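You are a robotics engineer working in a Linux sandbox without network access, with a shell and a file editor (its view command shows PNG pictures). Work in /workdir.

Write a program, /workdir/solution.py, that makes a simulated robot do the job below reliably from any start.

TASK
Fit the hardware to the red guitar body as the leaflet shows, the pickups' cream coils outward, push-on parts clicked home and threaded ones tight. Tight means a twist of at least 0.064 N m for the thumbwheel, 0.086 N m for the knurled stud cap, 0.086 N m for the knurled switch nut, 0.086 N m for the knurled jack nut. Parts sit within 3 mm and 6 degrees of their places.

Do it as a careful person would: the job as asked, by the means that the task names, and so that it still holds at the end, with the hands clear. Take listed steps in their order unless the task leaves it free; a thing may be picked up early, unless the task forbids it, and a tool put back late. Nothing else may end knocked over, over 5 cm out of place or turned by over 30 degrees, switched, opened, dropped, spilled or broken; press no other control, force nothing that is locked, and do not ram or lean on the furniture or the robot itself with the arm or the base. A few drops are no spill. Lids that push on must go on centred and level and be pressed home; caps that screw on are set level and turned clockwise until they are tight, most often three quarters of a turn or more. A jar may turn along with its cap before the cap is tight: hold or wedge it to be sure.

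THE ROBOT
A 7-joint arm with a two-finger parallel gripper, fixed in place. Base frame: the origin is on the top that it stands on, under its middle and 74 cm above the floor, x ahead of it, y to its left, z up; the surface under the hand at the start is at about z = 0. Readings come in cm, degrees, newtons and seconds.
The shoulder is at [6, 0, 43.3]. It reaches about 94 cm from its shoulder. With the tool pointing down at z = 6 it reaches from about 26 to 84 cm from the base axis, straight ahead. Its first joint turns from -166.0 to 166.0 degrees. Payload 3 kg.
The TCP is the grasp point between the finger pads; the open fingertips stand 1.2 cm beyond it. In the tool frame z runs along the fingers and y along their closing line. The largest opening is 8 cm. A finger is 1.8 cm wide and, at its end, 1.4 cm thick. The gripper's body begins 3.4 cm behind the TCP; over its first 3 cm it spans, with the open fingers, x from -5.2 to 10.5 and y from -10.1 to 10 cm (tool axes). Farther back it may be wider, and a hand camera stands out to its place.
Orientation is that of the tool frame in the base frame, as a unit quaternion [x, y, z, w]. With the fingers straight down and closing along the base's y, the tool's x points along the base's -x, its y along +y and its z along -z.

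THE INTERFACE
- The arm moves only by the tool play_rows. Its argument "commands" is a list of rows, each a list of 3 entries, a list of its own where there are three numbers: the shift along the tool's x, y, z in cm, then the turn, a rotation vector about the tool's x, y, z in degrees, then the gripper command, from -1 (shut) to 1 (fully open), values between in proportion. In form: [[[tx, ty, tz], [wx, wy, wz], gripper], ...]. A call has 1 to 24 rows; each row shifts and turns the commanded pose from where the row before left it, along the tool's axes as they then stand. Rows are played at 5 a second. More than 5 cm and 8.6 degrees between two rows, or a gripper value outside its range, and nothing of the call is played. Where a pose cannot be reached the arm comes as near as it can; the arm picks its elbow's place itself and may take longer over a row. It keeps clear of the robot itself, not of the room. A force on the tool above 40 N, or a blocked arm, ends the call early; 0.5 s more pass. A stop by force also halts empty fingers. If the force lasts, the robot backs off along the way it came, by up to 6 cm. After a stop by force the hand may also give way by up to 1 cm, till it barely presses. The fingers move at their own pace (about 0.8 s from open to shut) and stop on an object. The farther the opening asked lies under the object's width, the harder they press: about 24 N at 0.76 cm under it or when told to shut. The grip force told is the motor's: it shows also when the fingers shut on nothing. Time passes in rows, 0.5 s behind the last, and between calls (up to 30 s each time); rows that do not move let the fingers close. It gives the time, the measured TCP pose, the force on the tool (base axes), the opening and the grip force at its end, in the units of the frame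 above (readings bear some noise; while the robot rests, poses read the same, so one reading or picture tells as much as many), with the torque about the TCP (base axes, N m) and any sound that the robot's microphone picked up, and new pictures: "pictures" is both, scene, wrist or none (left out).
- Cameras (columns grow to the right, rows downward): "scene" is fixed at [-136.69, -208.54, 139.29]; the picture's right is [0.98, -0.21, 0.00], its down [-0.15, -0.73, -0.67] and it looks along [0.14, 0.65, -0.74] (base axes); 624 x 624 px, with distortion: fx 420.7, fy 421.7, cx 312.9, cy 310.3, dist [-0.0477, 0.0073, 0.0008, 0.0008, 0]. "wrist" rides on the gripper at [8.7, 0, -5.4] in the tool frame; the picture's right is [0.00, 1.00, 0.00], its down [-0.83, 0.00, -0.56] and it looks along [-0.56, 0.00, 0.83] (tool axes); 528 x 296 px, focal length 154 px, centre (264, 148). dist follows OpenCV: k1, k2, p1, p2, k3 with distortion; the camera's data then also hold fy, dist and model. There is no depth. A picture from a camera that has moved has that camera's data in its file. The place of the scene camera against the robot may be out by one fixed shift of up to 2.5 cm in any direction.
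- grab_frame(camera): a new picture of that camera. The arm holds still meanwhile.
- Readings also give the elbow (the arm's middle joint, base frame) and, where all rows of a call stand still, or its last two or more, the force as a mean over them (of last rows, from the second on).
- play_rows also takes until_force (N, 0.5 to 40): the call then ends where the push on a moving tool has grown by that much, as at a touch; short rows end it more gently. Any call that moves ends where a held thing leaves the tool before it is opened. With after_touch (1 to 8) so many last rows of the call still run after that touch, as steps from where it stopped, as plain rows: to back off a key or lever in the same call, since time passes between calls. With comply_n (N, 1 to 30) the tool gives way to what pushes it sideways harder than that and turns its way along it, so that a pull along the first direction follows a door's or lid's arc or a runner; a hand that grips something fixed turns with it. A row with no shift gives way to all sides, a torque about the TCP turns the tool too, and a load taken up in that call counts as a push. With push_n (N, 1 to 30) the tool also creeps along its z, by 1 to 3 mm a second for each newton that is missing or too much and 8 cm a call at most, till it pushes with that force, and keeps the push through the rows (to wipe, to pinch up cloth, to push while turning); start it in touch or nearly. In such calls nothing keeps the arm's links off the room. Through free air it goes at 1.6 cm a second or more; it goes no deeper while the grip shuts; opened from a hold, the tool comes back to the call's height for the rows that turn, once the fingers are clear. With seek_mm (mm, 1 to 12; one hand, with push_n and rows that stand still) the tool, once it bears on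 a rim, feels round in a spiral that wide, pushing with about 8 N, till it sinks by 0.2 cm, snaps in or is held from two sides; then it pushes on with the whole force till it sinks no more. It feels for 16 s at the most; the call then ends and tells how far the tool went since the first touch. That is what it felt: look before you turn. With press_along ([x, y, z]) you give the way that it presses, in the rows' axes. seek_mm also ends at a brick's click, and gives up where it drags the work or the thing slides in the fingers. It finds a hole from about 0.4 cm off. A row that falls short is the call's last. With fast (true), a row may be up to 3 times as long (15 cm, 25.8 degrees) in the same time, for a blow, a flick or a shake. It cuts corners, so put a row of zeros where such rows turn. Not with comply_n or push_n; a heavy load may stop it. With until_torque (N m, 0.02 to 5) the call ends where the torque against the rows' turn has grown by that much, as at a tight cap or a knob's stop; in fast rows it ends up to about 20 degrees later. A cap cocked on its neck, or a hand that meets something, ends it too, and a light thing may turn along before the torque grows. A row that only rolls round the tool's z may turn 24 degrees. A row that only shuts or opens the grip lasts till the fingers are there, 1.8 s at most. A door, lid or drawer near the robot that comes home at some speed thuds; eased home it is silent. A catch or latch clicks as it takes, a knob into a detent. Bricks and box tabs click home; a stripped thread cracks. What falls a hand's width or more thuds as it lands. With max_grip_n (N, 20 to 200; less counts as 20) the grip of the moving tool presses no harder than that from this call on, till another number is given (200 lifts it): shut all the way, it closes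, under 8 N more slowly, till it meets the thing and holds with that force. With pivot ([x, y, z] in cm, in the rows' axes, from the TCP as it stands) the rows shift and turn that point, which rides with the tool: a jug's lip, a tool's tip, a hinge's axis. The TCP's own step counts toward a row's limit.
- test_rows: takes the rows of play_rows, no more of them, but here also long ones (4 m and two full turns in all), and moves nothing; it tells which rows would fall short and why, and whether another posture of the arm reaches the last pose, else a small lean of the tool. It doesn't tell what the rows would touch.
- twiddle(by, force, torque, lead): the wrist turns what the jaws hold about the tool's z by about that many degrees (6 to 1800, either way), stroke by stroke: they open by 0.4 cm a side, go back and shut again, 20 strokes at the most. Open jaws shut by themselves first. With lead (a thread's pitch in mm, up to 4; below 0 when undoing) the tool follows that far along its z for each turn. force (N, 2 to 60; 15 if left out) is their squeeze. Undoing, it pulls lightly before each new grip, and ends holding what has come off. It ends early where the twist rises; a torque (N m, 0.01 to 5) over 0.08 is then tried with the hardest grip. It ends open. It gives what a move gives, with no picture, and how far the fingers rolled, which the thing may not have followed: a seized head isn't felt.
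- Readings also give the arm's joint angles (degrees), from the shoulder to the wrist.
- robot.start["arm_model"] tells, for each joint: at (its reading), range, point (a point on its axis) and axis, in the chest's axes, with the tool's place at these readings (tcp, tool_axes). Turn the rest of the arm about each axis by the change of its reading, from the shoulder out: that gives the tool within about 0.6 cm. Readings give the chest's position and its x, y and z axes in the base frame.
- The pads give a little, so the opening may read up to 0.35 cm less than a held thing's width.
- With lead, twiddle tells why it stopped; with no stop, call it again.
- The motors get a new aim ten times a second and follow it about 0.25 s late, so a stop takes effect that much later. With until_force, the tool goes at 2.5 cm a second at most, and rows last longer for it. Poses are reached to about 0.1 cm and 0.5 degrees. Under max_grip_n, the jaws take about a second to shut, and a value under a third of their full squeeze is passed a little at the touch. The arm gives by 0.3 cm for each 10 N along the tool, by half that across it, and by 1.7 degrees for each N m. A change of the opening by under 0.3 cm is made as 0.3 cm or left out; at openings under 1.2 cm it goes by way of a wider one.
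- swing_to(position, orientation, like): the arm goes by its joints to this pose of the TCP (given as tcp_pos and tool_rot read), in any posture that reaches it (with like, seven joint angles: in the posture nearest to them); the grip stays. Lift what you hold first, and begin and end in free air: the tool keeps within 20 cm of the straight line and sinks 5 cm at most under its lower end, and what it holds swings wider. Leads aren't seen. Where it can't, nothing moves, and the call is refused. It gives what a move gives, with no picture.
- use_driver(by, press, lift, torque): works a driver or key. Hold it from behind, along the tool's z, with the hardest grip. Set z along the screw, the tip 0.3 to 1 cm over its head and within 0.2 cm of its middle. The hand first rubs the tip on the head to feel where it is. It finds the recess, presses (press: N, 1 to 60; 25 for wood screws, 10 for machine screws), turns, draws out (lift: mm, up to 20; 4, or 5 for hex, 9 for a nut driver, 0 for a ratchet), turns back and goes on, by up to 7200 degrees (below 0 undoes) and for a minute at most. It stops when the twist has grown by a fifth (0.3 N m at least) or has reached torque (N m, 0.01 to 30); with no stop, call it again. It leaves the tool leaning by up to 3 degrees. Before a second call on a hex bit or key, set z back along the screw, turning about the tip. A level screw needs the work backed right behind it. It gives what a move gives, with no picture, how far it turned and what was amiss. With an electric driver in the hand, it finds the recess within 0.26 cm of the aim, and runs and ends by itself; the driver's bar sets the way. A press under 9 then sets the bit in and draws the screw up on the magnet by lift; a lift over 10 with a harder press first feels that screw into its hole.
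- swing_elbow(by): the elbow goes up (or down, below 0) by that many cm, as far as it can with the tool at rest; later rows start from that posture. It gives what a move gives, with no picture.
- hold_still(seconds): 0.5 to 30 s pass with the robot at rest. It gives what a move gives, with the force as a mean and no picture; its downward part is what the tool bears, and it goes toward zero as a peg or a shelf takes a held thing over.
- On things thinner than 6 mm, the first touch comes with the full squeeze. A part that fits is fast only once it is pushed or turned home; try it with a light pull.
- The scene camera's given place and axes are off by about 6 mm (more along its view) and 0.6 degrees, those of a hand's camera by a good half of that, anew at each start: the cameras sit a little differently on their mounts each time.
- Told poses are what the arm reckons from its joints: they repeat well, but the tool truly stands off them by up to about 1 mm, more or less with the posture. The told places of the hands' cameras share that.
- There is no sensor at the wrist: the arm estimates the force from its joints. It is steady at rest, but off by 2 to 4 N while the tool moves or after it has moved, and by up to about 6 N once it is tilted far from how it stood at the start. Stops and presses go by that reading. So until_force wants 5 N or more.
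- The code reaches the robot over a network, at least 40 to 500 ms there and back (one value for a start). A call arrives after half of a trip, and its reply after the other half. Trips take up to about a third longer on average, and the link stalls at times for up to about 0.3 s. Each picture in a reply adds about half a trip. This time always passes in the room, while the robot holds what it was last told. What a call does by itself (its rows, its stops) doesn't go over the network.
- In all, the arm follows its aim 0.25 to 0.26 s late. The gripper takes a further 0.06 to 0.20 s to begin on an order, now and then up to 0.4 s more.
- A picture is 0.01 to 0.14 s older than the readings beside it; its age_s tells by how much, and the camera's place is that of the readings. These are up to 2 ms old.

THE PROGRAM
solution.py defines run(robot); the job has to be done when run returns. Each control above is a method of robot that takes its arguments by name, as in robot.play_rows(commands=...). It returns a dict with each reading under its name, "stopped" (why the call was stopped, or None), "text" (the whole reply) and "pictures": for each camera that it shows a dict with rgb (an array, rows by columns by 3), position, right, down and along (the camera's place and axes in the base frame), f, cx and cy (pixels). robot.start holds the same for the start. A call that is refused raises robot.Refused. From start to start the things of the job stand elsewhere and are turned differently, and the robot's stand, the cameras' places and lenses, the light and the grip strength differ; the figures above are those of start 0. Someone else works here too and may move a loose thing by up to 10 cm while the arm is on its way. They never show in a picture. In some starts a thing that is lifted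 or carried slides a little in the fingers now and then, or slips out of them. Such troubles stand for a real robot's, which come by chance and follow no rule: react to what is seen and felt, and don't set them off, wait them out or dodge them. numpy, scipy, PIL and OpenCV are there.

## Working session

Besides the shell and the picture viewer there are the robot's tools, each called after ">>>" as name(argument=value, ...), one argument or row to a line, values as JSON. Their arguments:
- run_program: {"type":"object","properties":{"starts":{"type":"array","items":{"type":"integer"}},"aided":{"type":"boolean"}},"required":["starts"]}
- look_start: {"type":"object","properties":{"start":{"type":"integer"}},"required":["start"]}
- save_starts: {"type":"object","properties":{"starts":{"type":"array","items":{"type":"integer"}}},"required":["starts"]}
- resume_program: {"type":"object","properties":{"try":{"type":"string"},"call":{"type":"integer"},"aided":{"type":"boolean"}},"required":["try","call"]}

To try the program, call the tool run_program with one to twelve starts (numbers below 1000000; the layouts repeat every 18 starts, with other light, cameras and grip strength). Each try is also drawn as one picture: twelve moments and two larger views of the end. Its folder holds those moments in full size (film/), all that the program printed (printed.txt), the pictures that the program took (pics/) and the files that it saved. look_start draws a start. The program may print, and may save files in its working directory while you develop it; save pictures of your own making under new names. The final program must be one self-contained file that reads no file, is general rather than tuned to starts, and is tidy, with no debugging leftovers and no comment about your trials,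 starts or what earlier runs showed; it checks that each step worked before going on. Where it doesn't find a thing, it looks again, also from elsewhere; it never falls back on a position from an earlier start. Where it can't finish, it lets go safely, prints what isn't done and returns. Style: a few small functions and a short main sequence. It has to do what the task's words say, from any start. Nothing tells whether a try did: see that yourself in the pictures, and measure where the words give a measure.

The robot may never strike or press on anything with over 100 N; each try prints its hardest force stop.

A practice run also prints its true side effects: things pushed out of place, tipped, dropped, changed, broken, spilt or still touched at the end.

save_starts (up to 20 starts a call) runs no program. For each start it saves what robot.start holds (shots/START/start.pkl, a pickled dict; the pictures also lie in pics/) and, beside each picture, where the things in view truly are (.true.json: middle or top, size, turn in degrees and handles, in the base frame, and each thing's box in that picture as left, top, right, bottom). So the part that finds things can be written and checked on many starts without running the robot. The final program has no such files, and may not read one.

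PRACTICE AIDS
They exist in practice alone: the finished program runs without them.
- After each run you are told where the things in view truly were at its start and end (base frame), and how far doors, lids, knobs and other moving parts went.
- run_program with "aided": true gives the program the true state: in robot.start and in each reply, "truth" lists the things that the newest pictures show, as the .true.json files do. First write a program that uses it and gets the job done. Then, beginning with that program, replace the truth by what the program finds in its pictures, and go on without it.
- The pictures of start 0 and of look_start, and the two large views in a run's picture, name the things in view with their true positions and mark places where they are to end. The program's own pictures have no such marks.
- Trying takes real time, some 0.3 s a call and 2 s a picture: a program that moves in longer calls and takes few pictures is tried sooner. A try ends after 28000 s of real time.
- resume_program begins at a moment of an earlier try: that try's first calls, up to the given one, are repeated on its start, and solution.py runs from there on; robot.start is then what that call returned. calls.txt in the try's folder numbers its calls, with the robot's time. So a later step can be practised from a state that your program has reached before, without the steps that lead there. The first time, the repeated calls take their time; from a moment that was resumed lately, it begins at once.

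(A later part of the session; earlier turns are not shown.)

```bash
cd /workdir/dev; ls; wc -l src/*
```

```text
E.pkl
S.py
base0.py
base1.py
base2.py
bodyortho.npy
build.py
e.py
ed.py
f.sh
fit.py
kin.py
lay.py
layouts.py
leaf.py
leaf2.py
m1.py
m2.py
m3.py
m4.py
map.py
mksurveys.py
o1.txt
o2.txt
r.sh
scenes.pkl
show.sh
src
src_c10
src_c11
src_c8
src_c9
surveys.pkl
t.py
t10.py
t11.py
t12.py
t13.py
t14.py
t15.py
t16.py
t17.py
t18.py
t19.py
t2.py
t20.py
t21.py
t22.py
t23.py
t24.py
t25.py
t26.py
t27.py
t28.py
t29.py
t3.py
t30.py
t31.py
t32.py
t33.py
t34.py
t35.py
t36.py
t37.py
t38.py
t39.py
t4.py
t40.py
t41.py
t42.py
t43.py
t44.py
t45.py
t46.py
t47.py
t5.py
t6.py
t7.py
t8.py
t9.py
truth.json
util.py
x008.npy
x1.py
x_bars.py
x_lab.py
x_roll.py
x_swing.py
x_tumble.py
   72 src/dev_hooks.py
  166 src/p1_geometry.py
  208 src/p2_models.py
  292 src/p3_vision.py
  213 src/p4_scene.py
  181 src/p5_arm.py
  258 src/p6_planner.py
  404 src/p7_job.py
 1794 total
```

```bash
cd /workdir/dev; cat src/p1_geometry.py src/p2_models.py src/p3_vision.py
```

```text
"""Fits the hardware to the red guitar body, in the order of the leaflet.

Lengths are in cm and angles in degrees. A pose is a 4x4 matrix, in the base frame unless said otherwise.
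"""
from collections import namedtuple
from contextlib import suppress
from copy import copy, deepcopy
from dataclasses import dataclass, field
from functools import lru_cache
from itertools import islice, product

import cv2
import numpy as np
from scipy.interpolate import CubicSpline
from scipy.ndimage import gaussian_filter1d
from scipy.optimize import least_squares, linear_sum_assignment
from scipy.spatial import cKDTree
from scipy.spatial.transform import Rotation
from scipy.special import expit

inv, norm = np.linalg.inv, np.linalg.norm


class Trouble(Exception):
    """Something did not go as it should; the step may be tried again."""


class Cramped(Trouble):
    """There is no room for the hand to take a part."""


class Refusal(Trouble):
    """The robot would not make a move, or not all of it."""


# ---------------------------------------------------------------- geometry

X, Y, Z = range(3)


def turn(axis, degrees):
    """Turn about one axis; an array of angles gives an array of poses."""
    angle = np.radians(degrees)
    pose = np.tile(np.eye(4), np.shape(angle) + (1, 1))
    i, j = (axis + 1) % 3, (axis + 2) % 3
    pose[..., i, i] = pose[..., j, j] = np.cos(angle)
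    pose[..., j, i], pose[..., i, j] = np.sin(angle), -np.sin(angle)
    return pose


def spins(period):
    return turn(Z, np.arange(0, 360, period))


def at(x=0.0, y=0.0, z=0.0, yaw=0.0):
    pose = turn(Z, yaw)
    pose[:3, 3] = x, y, z
    return pose


def motion(values):
    """Pose of a shift (three numbers) and a rotation vector (three more)."""
    pose = at(*values[:3])
    pose[:3, :3] = Rotation.from_rotvec(values[3:6], degrees=True).as_matrix()
    return pose


def rotation_vector(pose):
    return Rotation.from_matrix(pose[:3, :3]).as_rotvec(degrees=True)


def apply(pose, points):
    return np.asarray(points) @ pose[:3, :3].T + pose[:3, 3]


def unit(vectors):
    return vectors / norm(vectors, axis=-1, keepdims=True)


def wrap(degrees, period=360):
    return (degrees + period / 2) % period - period / 2


def heading(vector):
    return np.degrees(np.arctan2(vector[1], vector[0]))


def lattice(*axes):
    return np.stack(np.meshgrid(*axes, indexing="ij"), -1)


def raised(xy, z):
    return np.concatenate([xy, np.broadcast_to(z, xy.shape[:-1])[..., None]], -1)


def flat(pose):
    """The pose on the table that lies under this one."""
    return at(*pose[:2, 3], 0, heading(pose[:2, 0]))


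def between(start, goal, step, degrees=8):
    """Poses on the straight way from one pose to another, at most `step` and `degrees` apart."""
    shift, twist = goal[:3, 3] - start[:3, 3], rotation_vector(inv(start) @ goal)
    shares = np.linspace(0, 1, 2 + int(max(norm(shift) / step, norm(twist) / degrees)))
    return np.array([at(*shift * share) @ start @ motion([0, 0, 0, *twist * share]) for share in shares])


def pointing_down(pitch=0.0):
    """Fingers down and closing along y, the camera looking along +x; a negative pitch raises the camera."""
    return turn(Y, 180 - pitch)


class Block(namedtuple("Block", "x y half_x half_y radius bottom top colour")):
    """An upright prism with rounded corners. One without a colour is a hole in those before it."""

    def outside(self, xy):
        """Signed distance from the rim, seen from above."""
        excess = np.abs(xy - (self.x, self.y)) - (self.half_x - self.radius, self.half_y - self.radius)
        return norm(np.maximum(excess, 0), axis=-1) + np.minimum(excess.max(-1), 0) - self.radius

    def rim(self, count=None):
        """Points along the rim, anticlockwise."""
        angles = np.radians(np.arange(3, 366, 6))
        outward = np.c_[np.cos(angles), np.sin(angles)]
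        corners = np.sign(outward) * (self.half_x - self.radius, self.half_y - self.radius)
        return evenly(corners + self.radius * outward + (self.x, self.y), count)

    def hull(self, margin):
        """Closely set points on the upper and lower edges, a margin farther out."""
        rim = self._replace(half_x=self.half_x + margin, half_y=self.half_y + margin).rim(400)
        return np.vstack([raised(rim, self.bottom), raised(rim, self.top)])


class Slab:
    """An upright prism with a smooth outline through the given points."""

    def __init__(self, points, bottom, top, colour):
        self.bottom, self.top, self.colour = bottom, top, colour
        knots = np.r_[0, np.cumsum(norm(np.diff(points, axis=0), axis=1) ** 0.5)]
        curve = CubicSpline(knots, points)(np.linspace(0, knots[-1], 600))
        self.outline = evenly(np.vstack([curve, curve[:1]]), 500)
        self.tree = cKDTree(self.outline)
        self.outward = unit(np.roll(self.outline, -1, 0) - np.roll(self.outline, 1, 0))[:, ::-1] * (1, -1)

    def outside(self, xy):
        distance, nearest = self.tree.query(xy)
        return distance * np.sign(((xy - self.outline[nearest]) * self.outward[nearest]).sum(-1))

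    def rim(self):
        return self.outline[::2]


def evenly(loop, count=None):
    """Evenly spaced points along a line that ends where it began."""
    length = np.r_[0, np.cumsum(norm(np.diff(loop, axis=0), axis=1))]
    places = np.linspace(0, length[-1], count or int(np.clip(length[-1] / 0.15, 12, 90)), endpoint=False)
    return np.stack([np.interp(places, length, column) for column in loop.T], 1)


def disc(radius, bottom, top, colour, x=0.0, y=0.0):
    return Block(x, y, radius, radius, radius, bottom, top, colour)


def hole(radius, top, x=0.0, y=0.0):
    return disc(radius, top, top, None, x, y)


# ---------------------------------------------------------------- the things

TABLE, RED, WOOD, BRASS, ORANGE, CREAM, CHROME, BLACK = range(8)
LIGHT, PALE, GLINT = 8, 9, 10  # all but TABLE and BLACK; BRASS, CREAM or CHROME; CHROME or a bright spot on grey
TINTS = np.array([  # log brightness, red over green and green over blue, each relative to the table
    (0, 0, 0), (-.18, .68, .06), (.03, .29, .40), (.1, .27, .76), (-.04, .53, .58), (.56, .1, .26),
    (.6, .03, .05), (-.68, .04, .05)])
BOARD_TOP, PEG_TOP, BODY_TOP = 0.8, 1.7, 4.2
BODY_LEVELS = (BODY_TOP, 2.8, 4.9)  # its top, its recesses, and the pickups with their rings
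SURFACES = (0, BOARD_TOP, PEG_TOP, 2.7, 2.9, BODY_TOP, 4.4, 4.9, 5.2)
FINGERTIP = 1.2

# The tool's pose in the frame of the part. With `aside`, the hand stands off to one side and the jaws sweep the part in.
Grip = namedtuple("Grip", "pose width cost aside", defaults=[0.0])


@dataclass(eq=False)
class Kind:
    """A thing as it lies at rest: the origin is under its middle."""
    name: str
    blocks: list
    period: int = 360                  # it looks the same after this turn
    grips: list = field(default_factory=list)
    rack: "Kind" = None                # what it waits on, if that is part of a board
    drop: float = 0.0                  # it may be let go this far over its seat
    rest: float = 0.0                  # how far over its seat it stands before it is pushed or turned home
    turns: int = 0                     # length of its thread
    torque: float = 0.0                # twist that counts as tight, N m
    twist_at: float = 0.0              # height of the TCP over its seat for the last turns
    click: float = 0.0                 # push that clicks it home, N
    presses: list = ()                 # ways to set the fingertips on it for that
    upend: np.ndarray = field(default_factory=lambda: np.eye(4))  # its frame, seen from its seat
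    hull: np.ndarray = None            # points that span its silhouette, if it has no flat face on top
    righted: "Kind" = None             # if it has fallen over: how it lies after a quarter turn that lifts its +x side

    def __post_init__(self):
        self.solids = [block for block in self.blocks if block.colour is not None]
        self.pits = [block for block in self.blocks if block.colour is None and block.bottom < block.top]
        self.points = np.vstack([raised(block.rim()[::2], z) for block in self.solids for z in (block.bottom, block.top)])
        self.radius, self.height = norm(self.points[:, :2], axis=1).max(), self.points[:, 2].max()


@dataclass(eq=False)
class Thing:
    kind: Kind
    pose: np.ndarray


def grips(width, sole, x=0.0, y=0.0, yaw=0.0, pitches=(0,), cost=0.0):
    """Ways to pinch a part at (x, y), with the lowest edge of the fingers `sole` over its foot."""
    ways = []
    for pitch in pitches:
        tool = pointing_down(pitch) @ at(-.6 * np.clip(pitch / 45, -1, 1), 0, -.8)
        lowest = apply(tool, [(-.9, 0, FINGERTIP), (.9, 0, FINGERTIP)])[:, 2].min()
        ways.append(Grip(at(x, y, sole - lowest, yaw) @ tool, width, cost + abs(pitch) / 10))
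    return ways


@lru_cache(None)
def rough_grips(kind):
    """Further ways to get hold of a part in an awkward place, good only for moving it; the easiest first."""
    ways = []
    for yaw in np.arange(0, 360, 7.5 if kind.radius < 2 else 90):
        long, width, _ = np.ptp(apply(at(yaw=-yaw), kind.points), axis=0)
        room = min(3.6 - width / 2, 2.8)
        for along, aside in product((0, -1, 1), (0, -.5, .5, -1, 1)):
            x, y = at(yaw=yaw)[:2, 0] * along * np.clip(long / 2 - 1.3, .5, 4)
            ways += [way._replace(aside=aside * room) for way in
                     grips(width, min(kind.height / 10, .15), x, y, yaw, (0, 25, -25, -45, -52),
                           cost=2 * abs(along) + abs(aside * room) + 2 * (kind is TIP) * width) if room > 0]
    return sorted(ways, key=lambda way: way.cost)


def lying(profile, lean):
    """Pose and surface points of a turned shape, given as (height, radius) pairs, that lies on its side."""
    length, radius = np.max(profile, axis=0)
    pose = at(z=radius - length * np.radians(lean) / 4) @ turn(Y, 90 - lean) @ at(z=-length / 2)
    spins = turn(Z, np.arange(0, 360, 15))
    return pose, apply(pose, np.vstack([spins[:, :3, :3] @ (r, 0, z) for z, r in profile]))


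def turning(width, middle):
    """Grips that let the hand tip a part over about the line between the fingers."""
    return grips(width, middle - .52, pitches=(-50,)) + grips(width, middle - .52, yaw=180, pitches=(30,))


def round_tumbles(kind):
    """The ways in which a cap or a knob may lie after a fall: upright, on its side or upside down."""
    radius, height, colour, width = kind.radius, kind.height, kind.blocks[0].colour, kind.grips[0].width
    _, hull = lying([(0, radius), (height, radius)], 0)
    blocks = [Block(0, 0, height / 2, half * radius, .1, 0, top * radius, colour) for half, top in ((1, 1.4), (.3, 2))]
    on_side = Kind(kind.name, blocks, 360, turning(width, radius), hull=hull[hull[:, 2] > .7 * radius], righted=kind)
    blocks = [disc(radius, 0, height, colour), hole(.32, height)]
    return kind, on_side, Kind(kind.name, blocks, 15, turning(width, height / 2), righted=on_side)


def bar_tumbles(kind):
    """The same for the tailpiece or the bridge. These are too long to be tipped, and are rolled over by one end."""
    plate, height = kind.blocks[0], kind.height
    half_width, hold = plate.half_y, kind.blocks[-1].half_x - .3

    def by_an_end(thickness, middle):
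        return [way for end in (-1, 1) for way in grips(thickness, middle - .52, 0, end * hold, end * 90, (-50,))]

    blocks = [Block((block.bottom + block.top - height) / 2, 0, (block.top - block.bottom) / 2, block.half_x - block.radius / 3,
                    .05, 0, half_width + block.half_y, block.colour if block.half_y > .3 else BRASS) for block in kind.solids]
    on_side = Kind(kind.name, blocks, 360, by_an_end(height, half_width), righted=kind)
    blocks = [Block(0, 0, half_width, plate.half_x, plate.radius, 0, height, plate.colour)]
    blocks += [hole(block.radius, height, 0, block.x) for block in kind.blocks if block.colour is None]
    return kind, on_side, Kind(kind.name, blocks, 180, by_an_end(2 * half_width, height - plate.top / 2), righted=on_side)


LEANS = (0, -15, 15, -30, -45)


def peg(radius):
    return Kind("peg", [disc(radius, BOARD_TOP - PEG_TOP, .7, WOOD)])


def rails(x, y, half_x, half_y):
    return Kind("rails", [Block(side * x, side * y, half_x, half_y, .05, BOARD_TOP - PEG_TOP, 0, WOOD) for side in (-1, 1)])


def on_peg(width, below):
    """Grips that reach below a part while it is on its peg, and grips for when it lies flat."""
    return grips(width, -below, pitches=(0, 15)) + grips(width, .03, pitches=(0, 15), cost=2)


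WHEEL = Kind("thumbwheel", [disc(.88, 0, .4, BRASS), hole(.25, .4)], 15, on_peg(1.75, .5),
             rack=peg(.55), rest=.4, turns=6, torque=.064, twist_at=1.05)
TAILPIECE = Kind("tailpiece", [Block(0, 0, 5, .85, .85, 0, .8, CHROME), hole(.35, .8, -4.1), hole(.35, .8, 4.1),
                               Block(0, 0, 2.88, .69, .1, .8, 1.35, CHROME)], 180, grips(1.7, .15, pitches=LEANS))
CAP = Kind("stud cap", [disc(.8, 0, 1.05, GLINT), disc(.68, 1.05, 1.25, GLINT)], 15,
           grips(1.55, .4) + grips(1.55, .1, pitches=LEANS[1:]), rest=.33, turns=3, torque=.086, twist_at=1.95)
BRIDGE = Kind("bridge", [Block(0, 0, 4.3, .6, .6, 0, .7, PALE), hole(.24, .7, -3.7), hole(.24, .7, 3.7),
                         Block(0, 0, 3.1, .6, .1, .7, 1.0, PALE), Block(0, 0, 3.05, .22, .05, 1.0, 1.25, PALE)],
              180, grips(1.2, .15, pitches=LEANS))
PICKUP = Kind("pickup", [Block(-.95, 0, .95, 3.45, .95, 0, 2.3, BLACK), Block(.95, 0, .95, 3.45, .95, 0, 2.3, CREAM)]
              + [disc(.27, 2.3, 2.3, CHROME, -.95, y) for y in np.arange(-2.5, 3)], 360,
              [way for yaw in range(0, 360, 90) for way in grips(3.8 if yaw % 180 else 6.9, 1.4, yaw=yaw, pitches=LEANS[:3])],
              drop=.6)
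RING = Kind("pickup ring", [Block(0, 0, 2.3, 4.45, .4, 0, .7, CREAM), Block(0, 0, 1.93, 3.5, .1, .7, .7, None)], 180,
            grips(.9, .3, y=-3.98) + grips(.9, .3, y=3.98), rack=rails(0, 4, 3, .45), drop=.75, rest=.05, click=20,
            presses=grips(7.2, .7, pitches=LEANS) + grips(4.1, .7, yaw=90, pitches=LEANS, cost=4))
DISC = Kind("switch disc", [disc(1.7, 0, .2, CREAM), hole(.62, .2)], 15, on_peg(3.35, .2), rack=peg(.95), drop=.3)
SWITCH_NUT = Kind("switch nut", [disc(.98, 0, .6, BRASS), hole(.6, .6)], 15, on_peg(1.95, .3),
                  rack=peg(.8), rest=.52, turns=6, torque=.086, twist_at=1.38)
JACK_PLATE = Kind("jack plate", [Block(0, 0, 1.8, 1.8, .5, 0, .2, BLACK), hole(.5, .2)], 90, on_peg(3.6, .2),
                  rack=peg(.95), drop=.3)
JACK_NUT = Kind("jack nut", [disc(.83, 0, .6, CHROME), hole(.5, .6)], 15, on_peg(1.7, .3),
                rack=peg(.7), rest=.52, turns=6, torque=.086, twist_at=1.38)
CONTROL_PLATE = Kind("control plate", [Block(0, 0, 7.9, 1.7, 1.7, 0, .2, CHROME)]
                     + [hole(.48, .2, x) for x in (-6, -2, 2, 6)], 180,
                     [way for x in (0, -4, 4, -6, 6) for way in grips(3.4, -.2, x, cost=abs(x) / 4)
                      + grips(3.4, .03, x, cost=3 + abs(x) / 4)], rack=rails(4, 0, .45, .95), drop=.8)
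< truncated lines 323-392 >
...past_fingers = self.free.copy()
        for block in STAND.blocks:
            self.hide(block.hull(.3))

    @property
    def camera(self):
        return self.told @ motion(self.mount)

    def pixels(self, points, camera=None):
        local = apply(inv(self.camera if camera is None else camera), points)
        return local[..., :2] / np.maximum(local[..., 2:], 0.05) * self.focal + self.centre

    def cover(self, points):
        """The part of the picture that the hull of these points covers."""
        points, mask = points[apply(inv(self.camera), points)[:, 2] > 0.5], np.zeros_like(self.free)
        if len(points) > 2:
            cv2.fillConvexPoly(mask, cv2.convexHull(self.pixels(points).round().astype(np.int32)), 1)
        return mask

    def hide(self, points):
        self.free *= 1 - self.cover(points)

    def of_hand(self):
        """The same view for looking at what the fingers hold, which nothing else can hide."""
        view = copy(self)
        view.free = self.past_fingers
        return view

    def classify(self, grey):
        """Tell for each pixel how likely each colour is, given the table's colour."""
        tint = tints(self.rgb, grey)
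        bare = (np.abs(tint) < (.45, .08, .1)).all(-1) & (self.free > 0)
        if bare.mean() > 0.1:
            tint[..., 0] -= np.median(tint[bare, 0])
        tint[..., 1:] = cv2.GaussianBlur(tint[..., 1:], (0, 0), 0.6)
        fits = np.stack([1 / (1 + (((tint - mean) / (.22, .08, .12)) ** 2).sum(-1) / 6) ** 4 for mean in TINTS])
        fits /= fits.sum(0)
        level = np.ascontiguousarray(tint[..., 0])
        spot = np.clip((level - cv2.morphologyEx(cv2.blur(level, (2, 2)), cv2.MORPH_OPEN, np.ones((7, 7))) - .12) / .15, 0, 1)
        self.shares = np.uint8(.5 + 255 * np.array([*fits, 1 - fits[TABLE] - fits[BLACK], fits[BRASS] + fits[CREAM] + fits[CHROME],
                                                    fits[CHROME] + fits[TABLE] * spot]))

    def share(self, colour, pixels):
        """How likely a colour is at these pixels."""
        return sample(self.shares[colour], pixels) / 255


def tints(rgb, grey):
    return ((np.log(rgb + 8) - np.log(grey + 8)) @ np.array([(1 / 3, 1, 0), (1 / 3, -1, 1), (1 / 3, 0, -1)])).astype(np.float32)


def table_colour(views):
    pixels = np.vstack([cv2.blur(view.rgb, (5, 5))[view.free > 0][::7] for view in views])
    level = pixels.mean(1)
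    return np.median(pixels[(np.ptp(pixels, axis=1) < 0.25 * level) & (level > 30) & (level < 125)], axis=0)


def sample(image, pixels):
    shape = pixels.shape[:-1]
    pixels = pixels.reshape(-1, shape[-1], 2).astype(np.float32)
    return cv2.remap(image, pixels, None, cv2.INTER_LINEAR).reshape(shape + image.shape[2:])


def blend(views, points, colours):
    """How likely the colours are at these points, and how well the points are seen; near, steep views count most."""
    total, weights = np.zeros((len(colours),) + points.shape[:-1]), np.zeros(points.shape[:-1])
    for view in views:
        pixels, rays = view.pixels(points), view.camera[:3, 3] - points
        weight = sample(view.free, pixels) * (30 * rays[..., 2] / (rays ** 2).sum(-1)) ** 4
        total += [weight * view.share(colour, pixels) for colour in colours]
        weights += weight
    return total / (weights + 1e-4), weights


@lru_cache(None)
def pattern(kind, step):
    """For each colour on a thing's top, points with weights: positive on that colour, negative around it."""
    rim = np.vstack([block.rim() for block in kind.blocks])
    reach = np.ceil((np.abs(rim).max(0) + 5 * step + .6) / step)
    xy = lattice(*(np.arange(-n, n + 1) * step for n in reach))
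    paint, level = np.full(xy.shape[:2], -1), np.full(xy.shape[:2], kind.blocks[0].top)
    for block in kind.blocks:
        inside = block.outside(xy) < 0
        paint[inside], level[inside] = -1 if block.colour is None else block.colour, block.top
    layers = {}
    for colour in set(paint.flat) - {-1}:
        own = paint == colour
        around = ~own & (cv2.distanceTransform(np.uint8(~own), cv2.DIST_L2, 5) * step < .45 + 2 * step)
        layers[colour] = raised(xy, level)[own | around], (own / own.sum() - around / around.sum())[own | around]
    return layers


def grain(kind):
    """Spacing at which a thing is searched for."""
    return 0.5 if np.abs(kind.blocks[0].rim()).max() > 8.2 else 0.2


def search(views, kind, low, high, height, allowed):
    """The best matches of a thing that stands at this height within a rectangle, as (score, pose), best first."""
    step, layers = grain(kind), pattern(kind, grain(kind) / 2)
    xy = lattice(*(np.arange(a, b, step) for a, b in zip(low, high)))
    if not xy.size:
        return []
    top = np.mean([np.average(points[:, 2], weights=weights > 0) for points, weights in layers.values()])
    maps, seen = blend(views, raised(xy, height + top), list(layers))
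    seen = np.float32(seen > .01)
    maps = [np.where(seen, image, cv2.blur(image * seen, (25, 25)) / (cv2.blur(seen, (25, 25)) + 1e-3)) for image in maps]
    reach = int(max(norm(points[:, :2], axis=1).max() for points, _ in layers.values()) / step) + 2
    edges = (np.arange(-reach, reach + 2) - .5) * step
    best, yaws = np.zeros(seen.shape), np.zeros(seen.shape)
    for yaw in np.arange(0, kind.period, 15 if kind.period == 15 else np.clip(200 // reach, 3, 15)):
        score = 0
        for image, (points, weights) in zip(maps, layers.values()):
            kernel = np.histogram2d(*apply(at(yaw=yaw + .1), points)[:, :2].T + 1e-3, edges, weights=weights)[0]
            score = score + cv2.filter2D(np.float32(image), -1, kernel, borderType=cv2.BORDER_CONSTANT) / len(layers)
        yaws[score > best], best = yaw, np.maximum(best, score)
    peaks = (best == cv2.dilate(best, np.ones((7, 7)))) & (best * cv2.dilate(seen, np.ones((9, 9))) > 0.1)
    if peaks.any():
        peaks[peaks] = allowed(xy[peaks])
    return sorted(((best[i, j], at(*xy[i, j], height, yaws[i, j])) for i, j in np.argwhere(peaks)), key=lambda hit: -hit[0])[:40]


def silhouette_likeness(views, hull, colour):
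    """How much more of a colour there is just inside the silhouette of a convex shape than just outside it."""
    sums = np.zeros((2, 2))
    for view in views:
        shape, brush = view.cover(hull), np.ones((7, 7))
        for side, band in enumerate((shape - cv2.erode(shape, brush), cv2.dilate(shape, brush) - shape)):
            sums[side] += (band * view.free * view.shares[colour]).sum() / 255, (band * view.free).sum()
    return sums[:, 0] / (sums[:, 1] + 3) @ (1, -1)


def likeness(views, kind, pose):
    """How well the pictures show this thing at this pose: near 1 for a perfect match, near 0 for none."""
    if kind.hull is not None:
        return silhouette_likeness(views, apply(pose, kind.hull), kind.blocks[0].colour)
    scores = []
    for colour, (points, weights) in pattern(kind, grain(kind) / 2).items():
        (shown,), seen = blend(views, apply(pose, points), [colour])
        own, around = ((sign * weights > 0) & (seen > 1e-3) for sign in (1, -1))
        scores.append(shown[own].mean() - shown[around].mean() if own.sum() > 4 and around.sum() > 4 else 0)
    return np.mean(scores)


def outlines(kind, eye):
    """Edges of a thing seen from `eye`, all in its own frame: points, tangents, the colour inside and weights."""
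    if kind.hull is not None:
        ahead = unit(kind.hull.mean(0) - eye)
        across = unit(np.cross(ahead, (.6, .8, 0)))
        flat = unit(kind.hull - eye) @ np.c_[across, np.cross(across, ahead)]
        order = cv2.convexHull(np.float32(flat * 100), returnPoints=False).ravel()
        loop = evenly(kind.hull[np.r_[order, order[0]]], 40)
        yield loop, unit(np.roll(loop, -1, 0) - np.roll(loop, 1, 0)), kind.blocks[0].colour, np.ones(len(loop))
        return
    for block in kind.blocks:
        rim = raised(block.rim(), block.top)[::-1 if block.colour is None else 1]
        tangents = unit(np.roll(rim, -1, 0) - np.roll(rim, 1, 0))
        facing = (np.cross(tangents, (0, 0, 1)) * unit(eye - rim)).sum(1)
        weights = np.where(facing * (block.top - block.bottom) * (block in kind.solids) > .05, .25, 1.0)
        for other in kind.blocks:
            flush = (other.top, other.colour) == (block.top, block.colour)
            if other is not block and other.colour is not None and (other.top > block.top or flush):
                for z in (other.bottom, other.top):
                    sight = rim + (eye - rim) * (max(z, block.top) - block.top) / (eye[2] - block.top)
                    weights[other.outside(sight[:, :2]) < .06] = 0
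            elif other is not block and other.colour is None and block.colour is not None:
                weights[other.outside(rim[:, :2]) < .3] = 0
        yield rim, tangents, kind.blocks[0].colour if block.colour is None else block.colour, weights


def edges_in(view, kind, pose, reach):
    """Look `reach` pixels to either side of each edge of the model for the edge in the picture."""
    found, steps = [], np.arange(-reach - 2, reach + 2.01, .25)
    for points, tangents, colour, weights in outlines(kind, apply(inv(pose), view.camera[:3, 3])):
        pixels = view.pixels(apply(pose, points))
        along = unit(view.pixels(apply(pose, points + .01 * tangents)) - pixels + 1e-9)
        normals = along[:, ::-1] * (-1, 1)
        lines = pixels[:, None] + normals[:, None] * steps[:, None]
        profile = sum(sample(view.rgb, lines + k * along[:, None]) for k in (-.7, 0, .7)) / 3
        slope = norm(gaussian_filter1d(profile, 2.4, axis=1, order=1), axis=-1) * 4
        own = view.share(colour, lines)
        peak = (slope >= np.roll(slope, 1, 1)) & (slope >= np.roll(slope, -1, 1))
        merit = peak * np.sqrt(slope) * (np.maximum(np.roll(own, 5, 1) - np.roll(own, -5, 1), 0) + .05)
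        best = 8 + np.argmax((merit * np.exp(-(steps / reach) ** 2))[:, 8:-8], axis=1)
        rows = np.arange(len(points))
        before, here, after = (slope[rows, best + k] for k in (-1, 0, 1))
        offsets = steps[best] + .25 * np.clip((before - after) / (2 * (before - 2 * here + after) - 1e-6), -1, 1)
        seen = (weights > 0) & (sample(view.free, lines)[:, 4:-4].min(1) > .99)
        seen &= apply(inv(view.camera) @ pose, points)[:, 2] > 1
        strength = weights * peak[rows, best] * np.clip(here / 8, 0, 1)
        found.append(np.c_[points, pixels + normals * offsets[:, None], normals, strength, weights][seen])
    return np.vstack(found)


Fit = namedtuple("Fit", "pose mount support")
# How far a pose may be off, along and about the three axes.
FLAT, ASLANT = (1, 1, 0, 0, 0, 15), (1, 1, 1, 10, 10, 15)
PINCHED, CARRIED = (.3, .05, 0, 0, 0, 1), (.03, .03, .5, 0, 6, 1)
MOUNT_PLAY = (.3, .3, .3, .4, .4, .4)


def fit(views, kind, pose, freedom=FLAT, reach=6.0, frame=None, mount_freedom=(0,) * 6):
    """Move a thing's model, with the given freedom in `frame`, until its edges lie on those in the pictures."""
    freedom, frame = np.r_[freedom, mount_freedom].astype(float), pose if frame is None else frame
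    freedom[5] *= kind.period > 15
    free, state, mount = np.flatnonzero(freedom), np.zeros(12), views[0].mount

    def moved(state):
        return frame @ motion(state) @ inv(frame) @ pose

    def misfit(state, edges):
        return np.concatenate([
            ((view.pixels(apply(moved(state), seen[:, :3]), view.told @ motion(mount + state[6:])) - seen[:, 3:5])
             * seen[:, 5:7]).sum(1) for view, seen in zip(views, edges)])

    for span in np.geomspace(reach, 1.5, 4):
        edges = [edges_in(view, kind, moved(state), span) for view in views]
        strength = np.concatenate([seen[:, 7] for seen in edges])
        for _ in range(4):
            errors = misfit(state, edges)
            slopes = np.stack([(misfit(state + 1e-3 * np.eye(12)[k], edges) - errors) / 1e-3 for k in free], 1)
            weights = strength / (1 + (errors / (span / 3)) ** 2) ** 2
            stiffness = slopes.T @ (slopes * weights[:, None]) + np.diag(freedom[free] ** -2)
            state[free] -= np.linalg.solve(stiffness, slopes.T @ (weights * errors) + state[free] / freedom[free] ** 2)
        for view in views:
            view.mount = mount + state[6:]
    return Fit(moved(state), mount + state[6:], weights.sum() / (sum(seen[:, 8].sum() for seen in edges) + 3))


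def fit_silhouette(views, hull, pose):
    """Move a small orange shape over the table until it parts the pictures best into inside and outside: (misfit, pose)."""
    patches = []
    for view in views:
        pixels = view.pixels(apply(pose, hull).mean(0)).round() + lattice(*[np.arange(-14, 15)] * 2).reshape(1, -1, 2)
        pixels = pixels[:, sample(view.free, pixels)[0] > .5]
        if pixels.size > 600:
            patches.append((view, pixels[0], np.log(sample(view.rgb, pixels)[0] + 8) @ (150, 0, -50)))

    def misfit(state):
        errors = [np.zeros(1)]
        for view, pixels, shown in patches:
            rim = view.pixels(apply(pose @ at(*state[:2], 0, 50 * state[2]), hull))
            rim = rim[cv2.convexHull(np.float32(rim), returnPoints=False).ravel()]
            outward = unit(np.roll(rim, -1, 0) - rim + 1e-9)[:, ::-1] * (1, -1)
            inside = expit((state[3] - ((pixels[:, None] - rim) * outward).sum(-1).max(1)) / .35)[:, None]
            shading = np.c_[np.ones(len(pixels)), pixels - pixels.mean(0)]
            basis = np.c_[shading * inside, shading * (1 - inside)]
            errors.append(shown - basis @ np.linalg.lstsq(basis, shown, rcond=None)[0])
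        return np.concatenate(errors)

    result = least_squares(misfit, np.zeros(4), loss="soft_l1", f_scale=8, max_nfev=25)
    return result.cost, pose @ at(*result.x[:2], 0, 50 * result.x[2])


def as_pinched(view, pose):
    """The pose of the switch tip once the fingers have it: their pads lift it a little, and may hold it askew."""
    across = np.linspace(-.9, .9, 37)
    mouth = apply(pose, lattice((-.8, -.7, -.6), across, (.47,))[:, :, 0])
    shown = np.log(sample(view.rgb, view.pixels(mouth)) + 8) @ (1, 0, -1)
    orange = np.clip(shown - np.median(shown[:, np.abs(across) > .78]) - .15, 0, .35)
    aside = np.clip((orange * across).sum() / (orange.sum() + 1), -.2, .2)
    return pose @ at(.4, 0, .08, -heading((1.1, aside))) @ at(-.4)


def edge_support(views, kind, pose):
    """How well the nearest views that show this place bear out the edges of a thing there."""
    showing = [view for view in views if sample(view.free, view.pixels(pose[None, None, :3, 3])) > .5]
    nearest = sorted(showing, key=lambda view: norm((view.camera - pose)[:3, 3]))[:3]
    return fit(nearest, kind, pose, reach=3).support if nearest else 0


def best_fit(views, kind, poses, **options):
    return max((fit(views, kind, pose, **options) for pose in poses),
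               key=lambda result: result.support + likeness(views, kind, result.pose))
```

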